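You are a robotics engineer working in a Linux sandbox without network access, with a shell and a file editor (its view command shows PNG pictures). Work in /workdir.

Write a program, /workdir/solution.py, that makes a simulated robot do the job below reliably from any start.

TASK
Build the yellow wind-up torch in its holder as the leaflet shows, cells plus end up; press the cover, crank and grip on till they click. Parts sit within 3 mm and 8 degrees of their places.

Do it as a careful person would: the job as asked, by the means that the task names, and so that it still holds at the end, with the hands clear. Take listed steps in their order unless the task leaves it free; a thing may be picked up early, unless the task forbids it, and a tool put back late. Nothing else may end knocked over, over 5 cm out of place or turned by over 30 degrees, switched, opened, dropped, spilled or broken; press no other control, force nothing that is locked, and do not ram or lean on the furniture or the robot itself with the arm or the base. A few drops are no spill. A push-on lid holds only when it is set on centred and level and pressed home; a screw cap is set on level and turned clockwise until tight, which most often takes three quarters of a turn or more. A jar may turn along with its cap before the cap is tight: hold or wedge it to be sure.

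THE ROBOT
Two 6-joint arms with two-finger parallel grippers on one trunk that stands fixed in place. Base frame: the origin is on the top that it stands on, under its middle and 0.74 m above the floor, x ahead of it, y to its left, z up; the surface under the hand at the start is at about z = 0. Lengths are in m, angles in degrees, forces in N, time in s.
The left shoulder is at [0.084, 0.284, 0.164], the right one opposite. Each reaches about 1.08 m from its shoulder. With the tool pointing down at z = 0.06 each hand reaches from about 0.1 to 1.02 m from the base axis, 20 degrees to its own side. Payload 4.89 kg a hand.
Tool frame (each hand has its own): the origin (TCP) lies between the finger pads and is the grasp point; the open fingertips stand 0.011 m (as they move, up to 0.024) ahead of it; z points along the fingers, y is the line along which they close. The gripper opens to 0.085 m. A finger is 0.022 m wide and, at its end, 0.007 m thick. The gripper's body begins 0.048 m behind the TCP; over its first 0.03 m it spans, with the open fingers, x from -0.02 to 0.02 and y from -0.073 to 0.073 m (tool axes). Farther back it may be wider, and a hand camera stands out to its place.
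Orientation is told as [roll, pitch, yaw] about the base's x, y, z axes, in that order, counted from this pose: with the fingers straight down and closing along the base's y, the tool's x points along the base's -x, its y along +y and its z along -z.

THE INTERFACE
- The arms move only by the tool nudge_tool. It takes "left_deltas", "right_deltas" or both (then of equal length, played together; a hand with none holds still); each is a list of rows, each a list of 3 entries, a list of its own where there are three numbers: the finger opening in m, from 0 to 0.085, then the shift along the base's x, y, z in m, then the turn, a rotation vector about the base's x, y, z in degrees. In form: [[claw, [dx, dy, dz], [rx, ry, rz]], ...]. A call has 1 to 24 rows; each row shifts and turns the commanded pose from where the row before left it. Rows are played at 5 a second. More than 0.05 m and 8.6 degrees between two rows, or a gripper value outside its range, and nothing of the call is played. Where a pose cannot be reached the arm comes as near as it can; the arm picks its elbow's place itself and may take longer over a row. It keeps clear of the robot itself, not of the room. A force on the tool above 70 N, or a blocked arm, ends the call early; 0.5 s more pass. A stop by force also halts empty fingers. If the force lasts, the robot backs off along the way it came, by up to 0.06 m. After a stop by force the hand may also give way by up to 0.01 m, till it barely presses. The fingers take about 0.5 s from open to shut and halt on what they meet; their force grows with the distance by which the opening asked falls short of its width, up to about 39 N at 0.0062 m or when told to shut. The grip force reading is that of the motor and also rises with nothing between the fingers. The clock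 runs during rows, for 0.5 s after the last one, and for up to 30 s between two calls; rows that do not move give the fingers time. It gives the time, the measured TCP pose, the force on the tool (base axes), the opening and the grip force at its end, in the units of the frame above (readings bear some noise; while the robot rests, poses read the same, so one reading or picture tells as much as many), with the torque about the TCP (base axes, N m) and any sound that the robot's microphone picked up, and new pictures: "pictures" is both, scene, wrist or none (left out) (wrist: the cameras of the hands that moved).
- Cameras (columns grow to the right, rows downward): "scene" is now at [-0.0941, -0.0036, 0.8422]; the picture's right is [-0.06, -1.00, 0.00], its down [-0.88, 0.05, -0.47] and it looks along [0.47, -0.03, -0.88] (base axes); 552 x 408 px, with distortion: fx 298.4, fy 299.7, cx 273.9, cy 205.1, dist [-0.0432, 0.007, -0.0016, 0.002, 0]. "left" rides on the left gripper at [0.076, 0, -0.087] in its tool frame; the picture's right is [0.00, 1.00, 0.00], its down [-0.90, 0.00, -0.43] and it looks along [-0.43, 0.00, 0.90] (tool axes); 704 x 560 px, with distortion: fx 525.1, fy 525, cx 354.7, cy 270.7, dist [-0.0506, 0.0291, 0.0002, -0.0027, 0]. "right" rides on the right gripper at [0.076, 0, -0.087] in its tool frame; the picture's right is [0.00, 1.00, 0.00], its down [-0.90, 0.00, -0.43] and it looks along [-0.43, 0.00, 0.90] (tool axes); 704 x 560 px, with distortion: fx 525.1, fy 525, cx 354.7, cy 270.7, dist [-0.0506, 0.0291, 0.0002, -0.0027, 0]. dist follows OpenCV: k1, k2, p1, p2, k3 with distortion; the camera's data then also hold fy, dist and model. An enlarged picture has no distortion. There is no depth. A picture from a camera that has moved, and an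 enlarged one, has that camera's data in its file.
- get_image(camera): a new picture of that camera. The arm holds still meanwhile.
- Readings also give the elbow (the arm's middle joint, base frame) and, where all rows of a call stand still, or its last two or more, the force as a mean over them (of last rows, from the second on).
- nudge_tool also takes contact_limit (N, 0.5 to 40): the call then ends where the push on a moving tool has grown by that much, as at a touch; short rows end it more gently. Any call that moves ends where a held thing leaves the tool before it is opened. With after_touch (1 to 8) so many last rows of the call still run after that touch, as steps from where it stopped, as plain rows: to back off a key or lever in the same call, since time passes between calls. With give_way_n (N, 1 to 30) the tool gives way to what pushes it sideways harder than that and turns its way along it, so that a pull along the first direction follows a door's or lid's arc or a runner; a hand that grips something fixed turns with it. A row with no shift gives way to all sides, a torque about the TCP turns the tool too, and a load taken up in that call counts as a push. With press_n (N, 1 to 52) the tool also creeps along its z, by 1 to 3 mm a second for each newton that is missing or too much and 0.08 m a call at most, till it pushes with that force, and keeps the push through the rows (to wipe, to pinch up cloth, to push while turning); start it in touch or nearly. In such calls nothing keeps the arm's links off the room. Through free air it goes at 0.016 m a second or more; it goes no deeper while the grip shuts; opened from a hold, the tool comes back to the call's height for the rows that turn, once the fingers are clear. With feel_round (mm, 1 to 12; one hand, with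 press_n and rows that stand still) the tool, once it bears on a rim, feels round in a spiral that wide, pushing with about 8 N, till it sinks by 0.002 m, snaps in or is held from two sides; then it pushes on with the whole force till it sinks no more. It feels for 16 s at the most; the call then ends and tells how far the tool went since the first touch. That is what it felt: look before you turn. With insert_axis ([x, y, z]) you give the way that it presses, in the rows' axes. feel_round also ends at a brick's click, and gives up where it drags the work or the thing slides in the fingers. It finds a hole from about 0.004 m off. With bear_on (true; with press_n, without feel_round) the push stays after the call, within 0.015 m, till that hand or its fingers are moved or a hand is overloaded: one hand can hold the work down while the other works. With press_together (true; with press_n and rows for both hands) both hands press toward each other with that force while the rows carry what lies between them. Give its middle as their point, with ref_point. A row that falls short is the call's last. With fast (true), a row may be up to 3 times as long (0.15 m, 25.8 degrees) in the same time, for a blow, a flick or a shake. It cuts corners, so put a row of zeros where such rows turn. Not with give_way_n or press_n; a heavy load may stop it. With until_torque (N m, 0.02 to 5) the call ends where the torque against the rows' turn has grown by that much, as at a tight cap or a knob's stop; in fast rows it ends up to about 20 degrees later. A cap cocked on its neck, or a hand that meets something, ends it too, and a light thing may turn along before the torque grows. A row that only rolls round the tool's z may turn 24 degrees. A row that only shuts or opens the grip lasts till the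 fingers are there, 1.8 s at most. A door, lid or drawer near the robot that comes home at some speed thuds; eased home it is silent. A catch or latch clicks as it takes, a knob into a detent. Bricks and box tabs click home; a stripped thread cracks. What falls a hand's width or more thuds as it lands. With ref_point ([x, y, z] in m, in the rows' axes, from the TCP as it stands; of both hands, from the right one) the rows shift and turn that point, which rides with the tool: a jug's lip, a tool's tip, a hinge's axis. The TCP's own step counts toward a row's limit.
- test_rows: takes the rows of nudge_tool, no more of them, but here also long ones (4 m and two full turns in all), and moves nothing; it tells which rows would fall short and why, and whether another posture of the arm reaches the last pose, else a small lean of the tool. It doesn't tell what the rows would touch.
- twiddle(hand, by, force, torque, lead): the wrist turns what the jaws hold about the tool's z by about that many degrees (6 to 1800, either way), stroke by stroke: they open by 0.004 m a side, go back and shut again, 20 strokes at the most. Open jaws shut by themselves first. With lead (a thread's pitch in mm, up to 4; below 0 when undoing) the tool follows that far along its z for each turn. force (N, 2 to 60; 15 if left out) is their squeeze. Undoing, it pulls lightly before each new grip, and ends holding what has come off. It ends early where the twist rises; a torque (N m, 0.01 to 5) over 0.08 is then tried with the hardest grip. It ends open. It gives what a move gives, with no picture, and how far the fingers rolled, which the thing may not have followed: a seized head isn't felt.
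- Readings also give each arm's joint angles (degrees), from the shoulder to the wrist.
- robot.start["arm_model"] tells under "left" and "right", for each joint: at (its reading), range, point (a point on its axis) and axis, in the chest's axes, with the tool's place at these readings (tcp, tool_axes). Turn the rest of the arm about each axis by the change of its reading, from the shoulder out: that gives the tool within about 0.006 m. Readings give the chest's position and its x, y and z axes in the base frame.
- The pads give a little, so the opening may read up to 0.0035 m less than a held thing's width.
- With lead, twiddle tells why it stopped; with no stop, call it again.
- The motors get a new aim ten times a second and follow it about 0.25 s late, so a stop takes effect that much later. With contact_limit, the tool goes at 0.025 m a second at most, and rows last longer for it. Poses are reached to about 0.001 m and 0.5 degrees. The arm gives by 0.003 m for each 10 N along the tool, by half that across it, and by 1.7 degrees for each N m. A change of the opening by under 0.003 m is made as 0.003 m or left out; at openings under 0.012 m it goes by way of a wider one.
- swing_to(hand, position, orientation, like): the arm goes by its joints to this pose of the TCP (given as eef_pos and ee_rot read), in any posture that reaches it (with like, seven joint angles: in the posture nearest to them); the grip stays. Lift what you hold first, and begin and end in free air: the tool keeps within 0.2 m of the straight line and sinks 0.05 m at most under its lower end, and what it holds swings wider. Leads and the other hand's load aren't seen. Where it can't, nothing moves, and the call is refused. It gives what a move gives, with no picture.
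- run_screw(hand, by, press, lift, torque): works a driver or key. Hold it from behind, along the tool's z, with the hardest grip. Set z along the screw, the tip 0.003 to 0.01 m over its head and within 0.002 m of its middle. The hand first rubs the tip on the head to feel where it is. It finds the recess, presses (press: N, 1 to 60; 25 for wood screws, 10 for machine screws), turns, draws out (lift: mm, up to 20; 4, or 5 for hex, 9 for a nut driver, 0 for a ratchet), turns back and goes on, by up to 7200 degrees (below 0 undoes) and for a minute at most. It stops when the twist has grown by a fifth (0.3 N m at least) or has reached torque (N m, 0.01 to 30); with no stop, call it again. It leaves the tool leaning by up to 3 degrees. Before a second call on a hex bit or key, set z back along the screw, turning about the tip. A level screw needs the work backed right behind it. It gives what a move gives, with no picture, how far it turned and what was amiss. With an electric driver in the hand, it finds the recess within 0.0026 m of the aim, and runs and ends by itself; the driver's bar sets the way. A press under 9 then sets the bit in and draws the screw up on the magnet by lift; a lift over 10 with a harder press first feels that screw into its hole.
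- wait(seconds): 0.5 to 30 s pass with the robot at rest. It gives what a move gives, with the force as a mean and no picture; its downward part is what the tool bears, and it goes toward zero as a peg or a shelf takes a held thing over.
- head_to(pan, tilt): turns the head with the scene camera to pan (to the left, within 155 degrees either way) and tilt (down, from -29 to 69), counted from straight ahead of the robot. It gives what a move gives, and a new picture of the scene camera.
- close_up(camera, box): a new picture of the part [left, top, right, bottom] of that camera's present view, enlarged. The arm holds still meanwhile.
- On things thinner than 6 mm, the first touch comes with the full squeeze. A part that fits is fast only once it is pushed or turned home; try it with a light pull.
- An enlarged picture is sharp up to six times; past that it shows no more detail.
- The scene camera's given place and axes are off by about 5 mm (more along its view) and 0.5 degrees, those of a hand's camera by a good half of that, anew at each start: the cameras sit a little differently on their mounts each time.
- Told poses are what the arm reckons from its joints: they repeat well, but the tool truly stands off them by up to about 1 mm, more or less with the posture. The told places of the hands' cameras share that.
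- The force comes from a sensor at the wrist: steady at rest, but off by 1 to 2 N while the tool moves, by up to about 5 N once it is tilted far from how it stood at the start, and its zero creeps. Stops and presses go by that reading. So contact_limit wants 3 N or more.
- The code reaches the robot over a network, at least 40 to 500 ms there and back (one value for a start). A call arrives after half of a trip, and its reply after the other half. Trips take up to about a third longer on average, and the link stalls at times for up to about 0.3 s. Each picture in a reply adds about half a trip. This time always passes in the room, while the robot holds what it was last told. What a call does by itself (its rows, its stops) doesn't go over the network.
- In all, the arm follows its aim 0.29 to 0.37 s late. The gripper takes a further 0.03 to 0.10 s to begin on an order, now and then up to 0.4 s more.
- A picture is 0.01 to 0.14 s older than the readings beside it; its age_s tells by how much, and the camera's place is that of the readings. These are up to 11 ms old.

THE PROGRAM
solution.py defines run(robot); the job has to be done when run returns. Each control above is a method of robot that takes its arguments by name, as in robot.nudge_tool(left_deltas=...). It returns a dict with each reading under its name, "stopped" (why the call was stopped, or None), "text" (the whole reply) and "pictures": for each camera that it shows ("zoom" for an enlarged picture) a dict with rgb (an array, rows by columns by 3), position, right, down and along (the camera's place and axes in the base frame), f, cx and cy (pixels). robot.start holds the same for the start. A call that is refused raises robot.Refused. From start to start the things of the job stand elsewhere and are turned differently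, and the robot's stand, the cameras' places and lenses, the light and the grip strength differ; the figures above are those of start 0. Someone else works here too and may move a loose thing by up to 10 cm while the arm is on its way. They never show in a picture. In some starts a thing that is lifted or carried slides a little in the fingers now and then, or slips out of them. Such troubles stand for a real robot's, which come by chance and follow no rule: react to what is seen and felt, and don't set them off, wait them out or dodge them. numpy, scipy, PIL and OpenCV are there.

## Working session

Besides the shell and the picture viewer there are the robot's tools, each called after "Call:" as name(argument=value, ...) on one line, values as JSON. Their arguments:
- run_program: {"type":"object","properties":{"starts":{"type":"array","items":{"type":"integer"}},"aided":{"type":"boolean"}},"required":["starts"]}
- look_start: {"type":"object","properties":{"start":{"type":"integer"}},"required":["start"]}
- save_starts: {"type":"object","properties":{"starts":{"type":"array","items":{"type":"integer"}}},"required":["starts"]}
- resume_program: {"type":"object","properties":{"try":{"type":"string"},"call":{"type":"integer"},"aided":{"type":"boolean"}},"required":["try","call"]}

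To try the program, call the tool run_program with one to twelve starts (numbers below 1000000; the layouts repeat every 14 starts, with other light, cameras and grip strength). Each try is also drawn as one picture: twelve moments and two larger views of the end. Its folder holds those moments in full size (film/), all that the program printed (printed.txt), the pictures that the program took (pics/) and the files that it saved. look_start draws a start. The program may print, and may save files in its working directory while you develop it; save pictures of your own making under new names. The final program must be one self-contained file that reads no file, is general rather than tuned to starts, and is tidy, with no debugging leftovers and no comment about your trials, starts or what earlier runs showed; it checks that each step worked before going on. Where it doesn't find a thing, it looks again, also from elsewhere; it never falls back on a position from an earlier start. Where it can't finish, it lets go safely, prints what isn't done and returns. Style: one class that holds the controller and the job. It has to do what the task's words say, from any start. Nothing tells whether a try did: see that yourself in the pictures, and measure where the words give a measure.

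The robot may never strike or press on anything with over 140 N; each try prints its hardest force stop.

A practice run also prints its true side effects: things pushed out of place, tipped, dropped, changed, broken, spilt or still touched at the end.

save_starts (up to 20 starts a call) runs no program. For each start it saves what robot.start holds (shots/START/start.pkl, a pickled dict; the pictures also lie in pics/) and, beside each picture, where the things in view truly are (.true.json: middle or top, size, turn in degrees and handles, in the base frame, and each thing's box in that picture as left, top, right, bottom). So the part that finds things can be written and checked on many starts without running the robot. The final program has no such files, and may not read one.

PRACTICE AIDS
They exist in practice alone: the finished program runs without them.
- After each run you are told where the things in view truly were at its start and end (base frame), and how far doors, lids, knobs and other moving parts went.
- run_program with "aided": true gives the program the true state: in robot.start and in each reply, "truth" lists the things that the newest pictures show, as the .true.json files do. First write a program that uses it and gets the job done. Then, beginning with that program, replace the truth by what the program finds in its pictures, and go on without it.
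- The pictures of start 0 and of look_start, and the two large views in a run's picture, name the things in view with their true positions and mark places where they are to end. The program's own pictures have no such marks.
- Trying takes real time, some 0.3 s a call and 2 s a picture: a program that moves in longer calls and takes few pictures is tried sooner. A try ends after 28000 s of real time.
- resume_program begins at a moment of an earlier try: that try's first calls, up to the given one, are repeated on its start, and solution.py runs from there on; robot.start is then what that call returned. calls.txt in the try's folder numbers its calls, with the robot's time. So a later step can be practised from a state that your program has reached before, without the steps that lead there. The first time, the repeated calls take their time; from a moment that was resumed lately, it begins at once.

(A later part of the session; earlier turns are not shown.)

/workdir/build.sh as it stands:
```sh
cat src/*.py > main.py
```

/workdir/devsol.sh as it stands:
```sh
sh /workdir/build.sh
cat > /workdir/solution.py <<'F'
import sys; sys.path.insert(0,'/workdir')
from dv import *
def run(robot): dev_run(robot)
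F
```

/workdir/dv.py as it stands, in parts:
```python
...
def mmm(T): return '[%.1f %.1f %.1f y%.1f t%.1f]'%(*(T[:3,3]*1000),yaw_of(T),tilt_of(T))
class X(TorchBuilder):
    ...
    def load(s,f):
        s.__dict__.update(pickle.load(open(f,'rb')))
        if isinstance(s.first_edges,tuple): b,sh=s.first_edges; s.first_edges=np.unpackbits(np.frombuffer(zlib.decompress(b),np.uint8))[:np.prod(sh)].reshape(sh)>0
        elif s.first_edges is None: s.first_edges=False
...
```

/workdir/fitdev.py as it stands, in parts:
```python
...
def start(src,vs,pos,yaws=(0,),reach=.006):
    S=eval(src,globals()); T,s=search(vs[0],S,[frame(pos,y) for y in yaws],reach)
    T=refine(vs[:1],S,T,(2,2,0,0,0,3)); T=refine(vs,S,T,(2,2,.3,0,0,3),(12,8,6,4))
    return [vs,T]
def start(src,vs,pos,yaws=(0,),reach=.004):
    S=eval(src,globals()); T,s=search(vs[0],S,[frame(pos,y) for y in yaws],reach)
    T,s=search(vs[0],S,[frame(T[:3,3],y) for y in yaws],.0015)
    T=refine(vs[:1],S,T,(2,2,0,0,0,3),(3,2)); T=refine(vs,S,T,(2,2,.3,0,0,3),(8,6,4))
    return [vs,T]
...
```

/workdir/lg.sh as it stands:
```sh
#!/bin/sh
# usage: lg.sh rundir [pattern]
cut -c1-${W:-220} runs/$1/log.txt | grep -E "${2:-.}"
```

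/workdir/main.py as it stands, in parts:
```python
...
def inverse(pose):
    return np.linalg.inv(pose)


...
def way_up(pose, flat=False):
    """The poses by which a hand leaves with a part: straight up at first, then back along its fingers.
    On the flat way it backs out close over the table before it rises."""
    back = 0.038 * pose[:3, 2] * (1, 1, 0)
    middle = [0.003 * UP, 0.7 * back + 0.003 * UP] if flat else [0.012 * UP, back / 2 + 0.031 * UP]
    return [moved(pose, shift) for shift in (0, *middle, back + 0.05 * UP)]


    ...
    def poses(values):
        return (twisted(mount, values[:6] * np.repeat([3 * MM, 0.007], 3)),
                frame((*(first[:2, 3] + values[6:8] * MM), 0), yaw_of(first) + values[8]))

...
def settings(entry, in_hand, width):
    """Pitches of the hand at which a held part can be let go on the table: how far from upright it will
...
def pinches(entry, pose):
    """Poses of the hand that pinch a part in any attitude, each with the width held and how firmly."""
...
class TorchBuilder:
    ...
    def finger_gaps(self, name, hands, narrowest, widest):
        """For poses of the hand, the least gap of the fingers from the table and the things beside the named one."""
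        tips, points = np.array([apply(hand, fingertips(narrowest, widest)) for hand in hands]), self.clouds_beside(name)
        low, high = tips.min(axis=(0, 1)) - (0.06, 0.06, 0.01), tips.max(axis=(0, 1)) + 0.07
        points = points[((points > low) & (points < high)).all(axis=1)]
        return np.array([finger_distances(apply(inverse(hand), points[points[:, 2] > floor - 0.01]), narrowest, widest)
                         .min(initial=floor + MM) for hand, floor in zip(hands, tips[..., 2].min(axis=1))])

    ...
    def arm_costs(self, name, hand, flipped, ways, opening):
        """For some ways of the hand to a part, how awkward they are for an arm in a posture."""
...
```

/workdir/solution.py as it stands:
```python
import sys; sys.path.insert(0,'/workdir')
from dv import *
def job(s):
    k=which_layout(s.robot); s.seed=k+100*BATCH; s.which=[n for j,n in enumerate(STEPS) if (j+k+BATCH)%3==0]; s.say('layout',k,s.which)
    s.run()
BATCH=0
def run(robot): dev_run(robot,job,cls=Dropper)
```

```bash
cd /workdir && for n in 70 74 76 79 82 73; do echo "--- $n"; W=170 ./lg.sh 031_start$n '.' | grep -E '==|found|put down|LOST|DROP|failed|Stopped|NOT|layout' | tail -$([ $n = 73 ] && echo 40 || echo 7); done
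```

```text
--- 70
0 layout 0 ['case', 'cell 3', 'blue gear', 'button', 'cover']
51 travel failed no path [   188.26     -2.21     80.        0.    90000.   175078.79]
70 == case ('right', False) cost 3.43 seating True [0.0 0.0 22.0 y180.0 t0.0] [164.8 -12.6 8.0 y-89.9 t0.0]
121 DROPPED case [180.6 32.0 42.8 y-88.8 t0.4]
138 found case [220.0 67.9 9.0 y-80.1 t18.2] guided None
--- 74
122 == case ('left', False) cost 12.49 seating True [18.1 -0.0 24.5 y180.0 t20.0] [135.0 12.7 8.0 y90.0 t0.0]
142 travel failed no path [  109.96    10.24   120.       0.   90000.   64105.96]
142 travel failed no path [    147.46     -11.41      70.         0.     90000.   -179183.47]
226 == cell 1 ('left', False) cost 7.38 seating True [1.6 0.6 35.8 y20.0 t20.0] [118.7 37.2 11.0 y89.9 t0.0]
274 == cell 2 ('right', False) cost 9.56 seating True [0.0 0.0 33.5 y40.0 t0.0] [151.8 36.8 11.0 y90.1 t0.0]
312 DROPPED cell 2 [155.4 2.0 51.0 y18.0 t0.3]
326 found cell 2 [148.9 -37.0 18.5 y27.5 t90.5] guided None
--- 76
122 found case [210.9 87.7 8.5 y-88.5 t6.7] guided None
122 == case ('right', False) cost 2.13 seating True [0.0 0.0 22.0 y180.0 t0.0] [164.4 -12.5 8.0 y-89.9 t0.0]
226 == cell 1 ('right', False) cost 5.1 seating True [0.0 0.0 33.5 y50.0 t0.0] [181.0 -36.9 11.0 y-89.8 t0.0]
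294 == cell 2 ('right', False) cost 5.29 seating True [0.0 0.0 33.5 y20.0 t0.0] [148.2 -37.1 11.0 y-89.6 t0.0]
356 == cell 3 ('right', False) cost 8.36 seating True [0.0 0.0 33.5 y70.0 t0.0] [165.0 -36.9 11.0 y-89.6 t0.0]
397 DROPPED cell 3 [166.0 -4.9 51.1 y92.1 t0.1]
417 found cell 3 [162.7 23.8 21.5 y16.1 t103.9] guided None
--- 79
1664 found button [194.4 -89.7 8.3 y0.0 t0.0] guided None
1664 == button ('right', True) cost 7.17 seating True [-1.1 1.3 31.5 y130.0 t20.0] [165.5 -52.5 33.0 y-90.1 t0.0]
1739 == lens ('right', True) cost 3.78 seating True [0.0 0.0 39.5 y0.0 t0.0] [164.6 -79.3 11.0 y-90.5 t0.0]
1792 == reflector ('right', True) cost 6.83 seating True [-3.0 0.0 38.7 y0.0 t0.0] [165.3 -66.9 11.0 y-90.2 t0.0]
1840 == cover ('right', True) cost 2.25 seating True [0.0 0.0 27.5 y0.0 t0.0] [165.2 -12.6 19.0 y-90.2 t0.0]
1875 DROPPED cover [122.9 -19.9 75.3 y-119.6 t0.2]
1894 found cover [130.0 -28.3 18.9 y-107.3 t26.1] guided None
--- 82
799 == board ('right', True) cost 9.74 seating True [0.0 0.0 42.1 y-90.0 t0.0] [164.8 -52.1 11.0 y-90.1 t0.0]
846 travel failed stopped [   164.83    -52.13    109.59 179999.6  -89999.7   53661.63]
846 LOST board 0.0 [155.0 -60.3 67.2 y-90.0 t0.4]
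867 found board [111.2 -76.7 4.6 y-154.0 t87.9] guided None
867 == board ('right', True) cost 38.51 seating False [-20.0 0.0 24.7 y0.0 t87.9] None
894 take failed [1.0 1.4 0.5 y0.1 t0.2] [-3.3 -0.3  0.9]
926 found board [110.5 -22.1 11.0 y23.1 t103.3] guided None
--- 73
1406 found cover [255.1 -150.5 27.3 y-120.1 t179.7] guided None
1406 == cover ('right', False) cost 54.13 seating False [-53.6 -0.0 -8.1 y180.0 t126.9] None
1443 == cover ('right', False) cost 54.01 seating False [53.0 0.0 -8.1 y-0.0 t126.9] None
1465 found cover [263.9 -135.5 27.2 y59.9 t179.8] guided None
1465 == cover ('right', False) cost 56.16 seating False [46.0 0.0 -12.8 y-180.0 t137.9] None
1491 == cover ('right', False) cost 57.03 seating False [-44.9 0.0 -11.0 y-0.0 t137.9] None
1509 put down cover [283.6 11.6 72.1 y-61.4 t86.9] [276.6 23.8 116.7 y120.0 t51.0] 31.92
1560 found cover [338.2 -81.6 3.0 y120.3 t0.0] guided None
1560 == cover ('right', False) cost 2.04 seating True [0.0 0.0 27.5 y180.0 t0.0] [165.1 -11.8 19.0 y-90.1 t0.0]
1655 put down cover [290.0 39.7 0.0 y-89.8 t0.0] [289.8 40.0 27.7 y90.0 t0.3] 0.78
1674 put down cover [209.7 160.0 0.0 y-179.8 t0.0] [210.0 160.2 27.7 y0.0 t0.3] 1.08
1691 put down cover [228.8 161.3 0.0 y-29.8 t0.0] [228.5 161.3 27.7 y150.0 t0.3] 1.35
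1707 put down cover [290.0 20.3 0.0 y90.2 t0.0] [290.2 20.0 27.7 y-90.0 t0.3] 1.39
1728 put down cover [308.7 -138.8 0.0 y-59.8 t0.0] [308.4 -138.7 27.7 y120.0 t0.3] 1.96
1778 found cover [308.9 -138.8 27.2 y-59.8 t179.5] guided None
1778 == cover ('right', False) cost 54.66 seating False [-53.5 0.0 -8.1 y-180.0 t127.0] None
1810 put down cover [276.6 -0.0 72.1 y-3.6 t86.2] [264.7 0.3 125.2 y-0.0 t41.0] 32.31
1830 put down cover [296.4 -11.6 72.1 y116.4 t86.2] [302.2 -22.1 125.2 y120.0 t41.0] 32.55
1848 put down cover [278.4 6.4 72.1 y-33.6 t86.2] [268.2 12.6 125.2 y-30.0 t41.0] 32.79
1871 put down cover [278.4 13.6 72.1 y26.4 t86.2] [267.9 7.8 125.2 y30.0 t41.0] 32.81
1889 put down cover [290.0 -13.4 72.1 y86.4 t86.2] [289.7 -25.3 125.2 y90.0 t41.0] 32.82
1893 travel failed stopped [   289.75    -25.33    192.66 -17851.47  52455.8  -62143.37]
1893 LOST cover 0.0 [290.3 -13.9 138.4 y-53.0 t91.3]
1984 found cover [282.8 144.8 27.3 y-69.0 t179.4] guided None
1984 == cover ('left', False) cost 55.55 seating False [-66.9 0.0 0.6 y180.0 t127.0] None
1984 travel failed no path [  248.16   235.65    76.73 50877.28 72500.06 14518.45]
1984 == cover ('left', False) cost 55.9 seating False [52.9 0.0 -8.1 y-0.0 t127.0] None
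2018 put down cover [276.6 -0.0 72.7 y-179.1 t86.2] [264.7 -0.0 125.3 y-0.0 t41.0] 32.25
2068 found cover [302.9 -12.6 27.3 y11.7 t179.7] guided None
2068 == cover ('left', False) cost 78.03 seating False [-0.3 0.0 -2.7 y-0.0 t179.9] None
2104 put down cover [290.0 -0.3 27.1 y-90.0 t179.9] [290.1 -0.2 30.3 y-90.0 t0.0] 60.28
2144 found cover [289.6 -0.4 27.6 y-90.0 t178.8] guided None
2144 == cover ('left', False) cost 53.73 seating False [59.5 -0.0 -2.0 y-0.0 t116.0] None
2194 put down cover [256.6 -0.0 72.7 y176.5 t85.9] [250.5 0.3 132.8 y-0.0 t30.0] 32.23
2247 found cover [300.9 -18.7 27.2 y5.8 t179.7] guided None
2247 == cover ('left', False) cost 38.03 seating False [-0.3 -0.0 -2.8 y-0.0 t180.0] None
2296 put down cover [290.0 -0.2 27.5 y-89.9 t179.6] [290.1 -0.1 30.3 y-90.0 t0.0] 60.18
2331 found cover [290.3 -0.7 27.2 y-89.6 t179.7] guided None
2331 == cover ('left', False) cost 53.77 seating False [59.5 0.0 -2.1 y-0.0 t116.0] None
2381 put down cover [276.6 -0.0 72.7 y171.1 t85.1] [269.4 0.6 132.6 y0.0 t31.0] 32.43
```

```bash
cd /workdir && W=190 ./lg.sh 031_start73 '.' | awk '$1>1130 && $1<1800' | grep -vE 'test_rows|slide|places|room' | head -120
```

```text
1136   120 sight_host case score 0.66 [165.0 -12.0 8.0 y-89.9 t0.0]
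1136   host alone [-0.0 0.0 0.0 y0.1 t0.0] 0.71
1140   121 take lens score 0.61 [16.9 -181.5 4.0 y-75.8 t0.0]
1149 width 37.9 [-0.1  0.   0.9]
1149   122 sight_hold lens score 0.65 [17.0 -181.2 4.0 y-75.8 t0.0]
1149   in hand [-0.7 0.1 -39.5 y0.2 t0.1] bias [0.3 -0.0 -0.4 y-0.9 t1.2]
1158   123 check_hold lens score 0.82 [165.2 -78.1 66.2 y-90.4 t1.3]
1164   near [0.1 0.0 16.1 y-0.2 t0.1]
1168 heard None stopped stopped in row 19 (right hand): the force on the tool changed by as much as was asked; the commanded pose now lies on the row's line, as far along as the tool got
1168   low [-0.4 0.3 0.5 y-0.2 t0.1] [-0.4  0.1  0.5]
1168   124 check_hold lens score 0.77 [165.5 -77.9 11.5 y-91.1 t1.5]
1168   offset [-0.4 0.3 0.5 y-0.2 t0.1] [-0.4  0.1  0.5]
1172 home True
1173   125 inspect lens score 0.61 [165.3 -77.9 11.0 y-89.9 t0.0]
1173   inspect [-0.3 0.1 0.0 y-0.1 t0.0]
1173 == reflector ('right', True) cost 8.64 seating True [-1.8 0.0 41.1 y0.0 t20.0] [165.2 -65.9 11.0 y-89.8 t0.0]
1178   126 sight_host case score 0.65 [165.2 -12.3 8.0 y-89.7 t0.0]
1178   host alone [-0.1 0.1 0.0 y-0.1 t0.0] 0.65
1183   127 take reflector score 0.74 [60.8 -87.4 0.0 y-118.5 t0.0]
1192 width 36.0 [-0.9 -0.9  0.2]
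1192   128 sight_hold reflector score 0.75 [60.3 -87.4 0.0 y-118.5 t0.0]
1192   in hand [15.9 -0.5 -38.0 y0.3 t19.9] bias [-0.1 0.6 0.3 y0.4 t1.5]
1199   129 check_hold reflector score 0.70 [165.8 -64.7 65.3 y-88.9 t2.1]
1206   near [0.2 -0.1 8.6 y-0.1 t0.2]
1210 heard None stopped stopped in row 12 (right hand): the force on the tool changed by as much as was asked; the commanded pose now lies on the row's line, as far along as the tool got
1210   low [0.3 -0.1 -0.2 y-0.1 t0.2] [-0.9 -0.1  0.6]
1210   130 check_hold reflector score 0.68 [166.1 -66.3 11.1 y-89.4 t1.2]
1210   offset [0.3 -0.1 -0.2 y-0.1 t0.2] [-0.9 -0.1  0.6]
1214 home True
1215   131 inspect reflector score 0.62 [166.2 -66.4 11.0 y-90.0 t0.0]
1215   inspect [0.2 0.8 0.0 y-0.2 t0.0]
1215 == cover ('right', True) cost 1.94 seating True [0.0 0.0 27.5 y0.0 t0.0] [165.3 -12.2 19.0 y-89.8 t0.0]
1218   132 sight_host case score 0.72 [165.3 -12.0 8.0 y-89.8 t0.0]
1218   host alone [-0.0 0.1 0.0 y-0.0 t0.0] 0.71
1224   133 take cover score 0.76 [254.6 -257.1 -0.0 y-115.6 t0.0]
1234 width 55.9 [-0.5 -0.8 -0.2]
1234   134 sight_hold cover score 0.71 [254.5 -257.1 -0.0 y-115.5 t0.0]
1234   in hand [-0.1 0.1 -28.1 y0.2 t0.3] bias [0.0 0.1 -0.5 y0.0 t0.3]
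1244 DROPPED cover [190.9 -33.3 67.6 y-123.0 t0.4]
1264   135 close views 3 cover [191.12 -33.06  41.  ]
1264   136 fits_near cover score 0.73 [272.5 -123.5 0.0 y-120.1 t1.1]
1264 found cover [272.5 -123.5 0.0 y-120.1 t0.0] guided None
1264 == cover ('right', True) cost 1.92 seating True [0.0 0.0 27.5 y0.0 t0.0] [165.3 -12.0 19.0 y-89.8 t0.0]
1285   137 sight_host case score 0.73 [165.3 -12.1 8.0 y-89.9 t0.0]
1285   host alone [-0.0 -0.0 0.0 y-0.1 t0.0] 0.73
1290   138 take cover score 0.32 [268.4 -126.5 -0.0 y-120.1 t0.0]
1306   139 close views 3 cover [ 272.68 -123.28    8.  ]
1306   140 fits_near cover score 0.56 [271.1 -122.4 1.3 y-120.1 t3.1]
1306 found cover [271.1 -122.4 1.6 y-120.1 t3.1] guided None
1306 == cover ('right', False) cost 2.45 seating True [0.0 0.0 27.5 y180.0 t0.0] [165.2 -12.1 19.0 y-90.0 t0.0]
1343   141 sight_host case score 0.74 [165.1 -12.2 8.0 y-90.0 t0.0]
1343   host alone [0.0 0.0 0.0 y-0.0 t0.0] 0.73
1347   142 take cover score 0.34 [269.2 -125.3 1.6 y59.9 t3.1]
1362   143 close views 3 cover [ 271.89 -122.48    8.  ]
1362   144 fits_near cover score 0.55 [270.7 -122.3 2.4 y-120.1 t3.6]
1362 found cover [270.7 -122.3 1.8 y-120.1 t3.6] guided None
1362 == cover ('right', False) cost 2.44 seating True [0.0 0.0 27.5 y0.0 t0.0] [165.1 -12.2 19.0 y-90.1 t0.0]
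1383   145 sight_host case score 0.75 [165.1 -11.8 8.0 y-90.1 t0.0]
1383   host alone [-0.0 -0.0 0.0 y-0.0 t0.0] 0.71
1387   146 take cover score 0.37 [270.1 -122.6 1.8 y-120.1 t3.6]
1406   147 close views 3 cover [ 271.59 -122.51    8.  ]
1406   148 fits_near cover score 0.52 [255.1 -150.5 26.8 y-120.1 t179.7]
1406   149 fits_near cover score 0.35 [309.8 -168.0 0.5 y59.9 t2.0]
1406 found cover [255.1 -150.5 27.3 y-120.1 t179.7] guided None
1406 == cover ('right', False) cost 54.13 seating False [-53.6 -0.0 -8.1 y180.0 t126.9] None
1443   150 take cover score 0.42 [257.7 -146.0 27.3 y59.8 t179.7]
1443 == cover ('right', False) cost 54.01 seating False [53.0 0.0 -8.1 y-0.0 t126.9] None
1447   151 take cover score 0.42 [257.6 -146.1 27.3 y59.8 t179.7]
1465   152 close views 3 cover [ 257.49 -146.19    8.  ]
1465   153 fits_near cover score 0.57 [263.9 -135.5 27.4 y59.9 t179.8]
1465 found cover [263.9 -135.5 27.2 y59.9 t179.8] guided None
1465 == cover ('right', False) cost 56.16 seating False [46.0 0.0 -12.8 y-180.0 t137.9] None
1491   154 take cover score 0.51 [271.5 -122.0 27.2 y-120.3 t179.8]
1491 == cover ('right', False) cost 57.03 seating False [-44.9 0.0 -11.0 y-0.0 t137.9] None
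1497   155 take cover score 0.71 [271.2 -122.5 27.1 y-120.3 t179.8]
1506 width 55.9 [0.1 0.4 1.3]
1506   156 sight_hold cover score 0.67 [271.0 -122.8 27.1 y-120.1 t179.8]
1506   in hand [25.8 0.0 -38.9 y0.1 t137.9] bias [0.1 -0.0 -0.1 y-0.0 t0.1]
1509 put down cover [283.6 11.6 72.1 y-61.4 t86.9] [276.6 23.8 116.7 y120.0 t51.0] 31.92
1521   157 check_hold cover score 0.55 [284.3 13.2 139.5 y-55.4 t86.9]
1530   near [-3.2 -0.2 0.3 y-0.0 t0.1]
1532 heard None stopped stopped in row 6 (right hand): the force on the tool changed by as much as was asked; the commanded pose now lies on the row's line, as far along as the tool got
1532   low [-0.3 -0.0 0.2 y-0.1 t0.1] [-0.2 -0.9  1. ]
1532   158 check_hold cover score 0.57 [283.7 11.5 72.4 y-63.0 t87.1]
1532   offset [-0.3 -0.0 0.2 y-0.1 t0.1] [-0.2 -0.9  1. ]
1560   159 close views 3 cover [290.34  -0.08   8.  ]
1560   160 fits_near cover score 0.40 [321.8 -54.3 27.0 y-59.9 t179.9]
1560   161 fits_near cover score 0.31 [376.6 -38.0 32.2 y120.0 t169.3]
1560   162 fits_near cover score 0.33 [312.1 -37.5 27.2 y-60.0 t179.5]
1560   163 fits_near cover score 0.30 [277.8 -66.2 27.9 y30.3 t179.4]
1560   164 fits_near cover score 0.59 [338.2 -81.6 3.0 y120.3 t1.9]
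1560 found cover [338.2 -81.6 3.0 y120.3 t0.0] guided None
1560 == cover ('right', False) cost 2.04 seating True [0.0 0.0 27.5 y180.0 t0.0] [165.1 -11.8 19.0 y-90.1 t0.0]
1596   165 sight_host case score 0.73 [165.4 -12.2 8.0 y-90.0 t0.0]
1596   host alone [0.0 0.0 0.0 y0.0 t0.0] 0.74
1607   166 take cover score 0.49 [337.6 -82.3 3.0 y120.2 t0.0]
1617 width 55.9 [-0.8 -0.8  0.3]
1617   167 sight_hold cover score 0.49 [337.5 -82.4 3.0 y120.3 t0.0]
1617   in hand [-0.1 -0.2 -27.7 y-179.8 t0.3] bias [0.0 -0.1 0.7 y0.0 t0.4]
1629   168 check_hold cover score 0.62 [165.9 -11.6 67.7 y-89.8 t0.7]
1633 heard None stopped stopped in row 4 (right hand): the force on the tool changed by as much as was asked; the commanded pose now lies on the row's line, as far along as the tool got
1635   169 check_hold cover score 0.62 [164.9 -12.8 68.4 y-89.8 t0.5]
1641 heard None stopped stopped in row 4 (right hand): the force on the tool changed by as much as was asked; the commanded pose now lies on the row's line, as far along as the tool got
1643   170 check_hold cover score 0.63 [165.7 -12.0 68.0 y-89.8 t0.5]
1649 heard None stopped stopped in row 4 (right hand): the force on the tool changed by as much as was asked; the commanded pose now lies on the row's line, as far along as the tool got
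1651   171 check_hold cover score 0.63 [165.1 -11.7 68.2 y-89.8 t0.5]
1654 heard None stopped stopped in row 4 (right hand): the force on the tool changed by as much as was asked; the commanded pose now lies on the row's line, as far along as the tool got
1655 put down cover [290.0 39.7 0.0 y-89.8 t0.0] [289.8 40.0 27.7 y90.0 t0.3] 0.78
1662   172 check_hold cover score 0.61 [290.7 40.5 68.3 y-89.8 t0.5]
1670   near [-0.1 0.1 2.8 y0.0 t0.2]
1672 heard None stopped stopped in row 4 (right hand): the force on the tool changed by as much as was asked; the commanded pose now lies on the row's line, as far along as the tool got
1672   low [-0.1 0.0 2.7 y0.0 t0.2] [-0.3 -0.1  0.7]
1672   173 check_hold cover score 0.63 [290.0 39.8 3.5 y-89.8 t0.6]
1672   offset [-0.1 0.0 2.7 y0.0 t0.2] [-0.3 -0.1  0.7]
1674 put down cover [209.7 160.0 0.0 y-179.8 t0.0] [210.0 160.2 27.7 y0.0 t0.3] 1.08
1680   174 check_hold cover score 0.63 [210.4 159.9 68.2 y-179.6 t0.4]
1687   near [-0.1 -0.3 2.7 y0.2 t0.0]
1688 heard None stopped stopped in row 4 (right hand): the force on the tool changed by as much as was asked; the commanded pose now lies on the row's line, as far along as the tool got
1688   low [-0.3 -0.4 2.5 y0.2 t0.1] [-1.1 -0.6  1.2]
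1688   175 check_hold cover score 0.64 [210.0 160.4 3.2 y-179.6 t0.5]
```

```bash
cd /workdir && cat mv.py && python mv.py 031_start73:136,138,140,148,155,164,166,168
```

```text
import sys,glob,cv2,numpy as np,pickle
from PIL import Image
# mv.py run:n,n,n ... [raw]
ims=[]; S=400
for a in sys.argv[1:]:
    r,ns=a.split(':')
    for n in ns.split(','):
        raw=n.endswith('r'); n=int(n.rstrip('r')); f=glob.glob(f'/workdir/runs/{r}/v/{n:03d}_*.jpg')[0]
        if raw:
            im=cv2.imdecode(pickle.load(open(f[:-4]+'.pkl','rb'))['png'],1)[::-1,::-1]; h,w=im.shape[:2]; k=S/max(h,w); im=cv2.resize(im,(int(w*k),int(h*k)),interpolation=cv2.INTER_AREA); im=np.pad(im,((0,S-im.shape[0]),(0,S-im.shape[1]),(0,0)))
        else: im=cv2.resize(np.array(Image.open(f)),(S,S),interpolation=cv2.INTER_AREA)
        im=np.ascontiguousarray(im); cv2.putText(im,f.split('/')[-1][:-4],(3,14),0,.5,(255,255,0),1); ims.append(im)
c=min(4,len(ims))
while len(ims)%c: ims.append(ims[0]*0)
Image.fromarray(np.vstack([np.hstack(ims[i:i+c]) for i in range(0,len(ims),c)])).save('/workdir/tmp/m.png')
```

View /workdir/tmp/m.png

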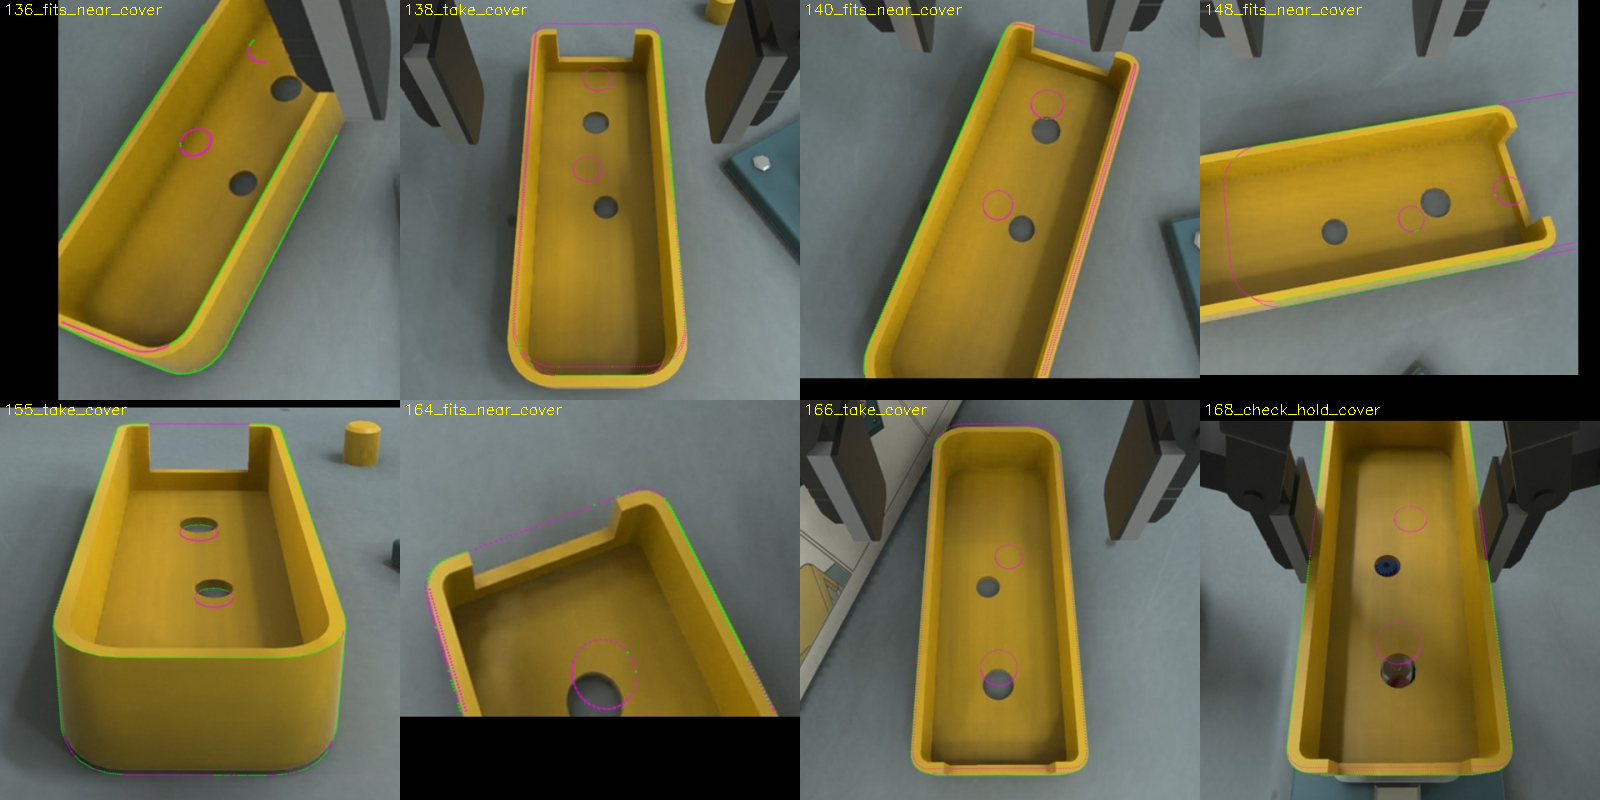

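```bash
cd /workdir && for d in runs/0[123]*; do f=$d/log.txt; [ -f $f ] || continue; t=$(grep -c 'sight_hold' $f); l=$(grep -c 'LOST' $f); s=$(grep -E '^[0-9]+ +slide' $f | awk '$3>0.9' | wc -l); [ $t -gt 0 ] && echo -n "$(basename $d | sed 's/start//'):$t/$l/$s "; done; echo; grep -h -B3 LOST runs/0[123]*/log.txt | grep -E 'LOST|in hand' | cut -c1-110 | head -60
```

```text
026_34:1/0/0 027_42:1/0/0 027_44:2/0/0 027_46:4/0/0 027_48:1/0/0 027_49:4/0/0 027_50:1/0/6 027_51:1/0/0 027_52:1/1/0 028_56:6/0/0 028_57:13/0/0 028_58:10/0/0 028_59:4/1/0 028_60:9/0/0 028_61:9/0/0 028_62:10/0/0 028_63:9/0/0 028_64:13/0/0 028_65:15/0/0 028_66:15/0/0 028_67:13/0/0 030_72:15/0/0 031_70:1/0/0 031_71:24/0/0 031_73:28/2/3 031_74:4/0/0 031_75:22/0/0 031_76:5/0/0 031_77:39/3/6 031_78:22/0/0 031_79:20/0/0 031_80:31/3/0 031_82:12/1/0 
396   in hand [-0.7 0.0 -29.1 y-151.4 t0.1] bias [-0.3 0.1 -0.5 y-0.0 t0.1]
401 LOST white gear 0.0
278   in hand [0.1 0.0 -29.4 y-60.8 t0.2] bias [-0.1 -0.1 0.2 y-0.0 t0.1]
283 LOST white gear 0.0
237   in hand [0.4 0.1 -35.6 y-51.0 t0.1] bias [0.1 0.1 -0.2 y-0.4 t0.1]
242 LOST dynamo 0.0 [177.6 63.1 51.7 y71.6 t0.1]
658   in hand [0.1 -0.0 -27.2 y-0.2 t0.1] bias [-0.0 0.1 0.0 y-0.0 t0.2]
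663 LOST cover 0.0 [194.5 -126.2 61.0 y-90.6 t0.2]
96   in hand [-0.6 -0.0 -22.3 y-179.7 t0.2] bias [0.2 0.0 0.7 y-0.1 t0.2]
102 LOST case 0.0 [233.4 44.5 45.5 y-73.3 t0.4]
297   in hand [0.2 -0.2 -33.3 y40.1 t0.3] bias [0.6 0.2 0.7 y-0.0 t3.6]
300 LOST cell 2 0.0 [320.1 145.0 50.4 y51.9 t3.7]
200   in hand [0.2 0.0 -34.4 y-100.2 t0.1] bias [-0.0 -0.1 0.2 y0.0 t0.3]
206 LOST cell 1 0.0 [255.8 118.1 49.1 y0.5 t0.1]
1893 LOST cover 0.0 [290.3 -13.9 138.4 y-53.0 t91.3]
385 LOST case 7.1 [250.9 -159.8 40.6 y179.9 t0.1]
1750 LOST board 0.0 [259.1 22.7 54.4 y169.6 t53.7]
2009 LOST board 0.0 [270.7 -39.4 64.5 y-32.5 t86.4]
124   in hand [-0.0 0.0 -33.5 y-70.2 t0.2] bias [-0.1 -0.5 0.6 y0.0 t0.5]
130 LOST cell 1 0.0 [178.2 77.2 50.4 y17.3 t0.1]
1142 LOST board 0.0 [261.4 -4.2 73.0 y27.1 t94.1]
1209 LOST board 0.0 [278.8 -5.4 71.8 y91.4 t89.8]
839   in hand [0.0 0.1 -41.6 y90.1 t0.1] bias [-0.8 -0.0 -0.0 y0.0 t2.2]
846 LOST board 0.0 [155.0 -60.3 67.2 y-90.0 t0.4]
```

```bash
cd /workdir && sh devsol.sh && cat > tmp/r1.py <<'E'
import sys; sys.path.insert(0,'/workdir')
from dv import *
def ld(run,state='fail'):
    K=int(run.split('start')[1])%14
    b=X(SimpleNamespace(start=pickle.load(open(f'/workdir/shots/{K}/start.pkl','rb')))); b.load(f'/workdir/runs/{run}/state_{state}.pkl'); b.hand=None; b.say=lambda *a:None
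    return b
if __name__=='__main__':
  for run in sys.argv[1:]:
    b=ld(run); name=[n for n in STEPS if n not in b.built][0]; E=KINDS[name]; start=b.poses[name]
    t=time.time(); P=list(pinches(E,start)); print(run,name,mmm(start),'pinches',len(P),round(time.time()-t,1),'shunned',len(b.shunned))
    if not P: continue
    S=[len(settings(E,inverse(h)@start,w))>0 for h,w,d in P]; print('  settable',sum(S),round(time.time()-t,1))
    for play in (.012,.004):
        g=np.array([b.finger_gaps(name,[h],w,w+play)[0] for h,w,d in P]); print('  play',play,'gaps>0.3',(g>.0003).sum(),'best',np.round(np.sort(g)[::-1][:5]*1000,1))
    for arm in ARMS:
        c=b.arm_costs(name,*arm,[way_up(h) for h,w,d in P],P[0][1]+.006); print('  ',arm,np.isfinite(c).sum(),(np.isfinite(c)&(g>.0003)).sum())
E
python tmp/r1.py 031_start70 031_start74 031_start76 031_start79 031_start82 031_start80
```

```text
031_start70 case [220.0 67.9 9.0 y-80.1 t18.2] pinches 0 0.0 shunned 0
031_start74 cell 2 [148.9 -37.0 18.5 y27.5 t90.5] pinches 297 0.1 shunned 0
  settable 297 0.2
  play 0.012 gaps>0.3 0 best [-0.9 -0.9 -1.  -1.  -1.3]
  play 0.004 gaps>0.3 0 best [-0.9 -0.9 -0.9 -0.9 -0.9]
   ('left', False) 154 0
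   ('left', True) 99 0
   ('right', False) 193 0
   ('right', True) 139 0
031_start76 cell 3 [162.7 23.8 21.5 y16.1 t103.9] pinches 255 0.1 shunned 0
  settable 255 0.2
  play 0.012 gaps>0.3 0 best [-0.4 -0.4 -1.3 -1.3 -2.3]
  play 0.004 gaps>0.3 0 best [-0.4 -0.4 -0.8 -0.8 -1.3]
   ('left', False) 146 0
   ('left', True) 93 0
   ('right', False) 146 0
   ('right', True) 63 0
031_start79 cover [130.0 -28.3 18.9 y-107.3 t26.1] pinches 0 0.0 shunned 0
031_start82 board [110.5 -22.1 11.0 y23.1 t103.3] pinches 26 0.0 shunned 1
  settable 26 0.1
  play 0.012 gaps>0.3 0 best [-1.3 -1.3 -1.4 -1.4 -1.5]
  play 0.004 gaps>0.3 0 best [-0.3 -0.3 -1.2 -1.2 -1.3]
   ('left', False) 11 0
   ('left', True) 0 0
   ('right', False) 9 0
   ('right', True) 6 0Traceback (most recent call last):
  File "/workdir/tmp/r1.py", line 9, in <module>
    b=ld(run); name=[n for n in STEPS if n not in b.built][0]; E=KINDS[name]; start=b.poses[name]
                                                                                    ~~~~~~~^^^^^^
KeyError: 'board'
```

```bash
cd /workdir && for n in 70 74 76 79 82; do ls runs/031_start$n/v | grep fits_near | grep jpg | tail -1 | cut -c1-3; done | tr '\n' ' ' > tmp/ids; set -- $(cat tmp/ids); python mv.py 031_start70:$1 031_start74:$2 031_start76:$3 031_start79:$4 031_start82:$5 031_start74:${2}r 031_start76:${3}r 031_start82:${5}r
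```

```text
(no output)
```

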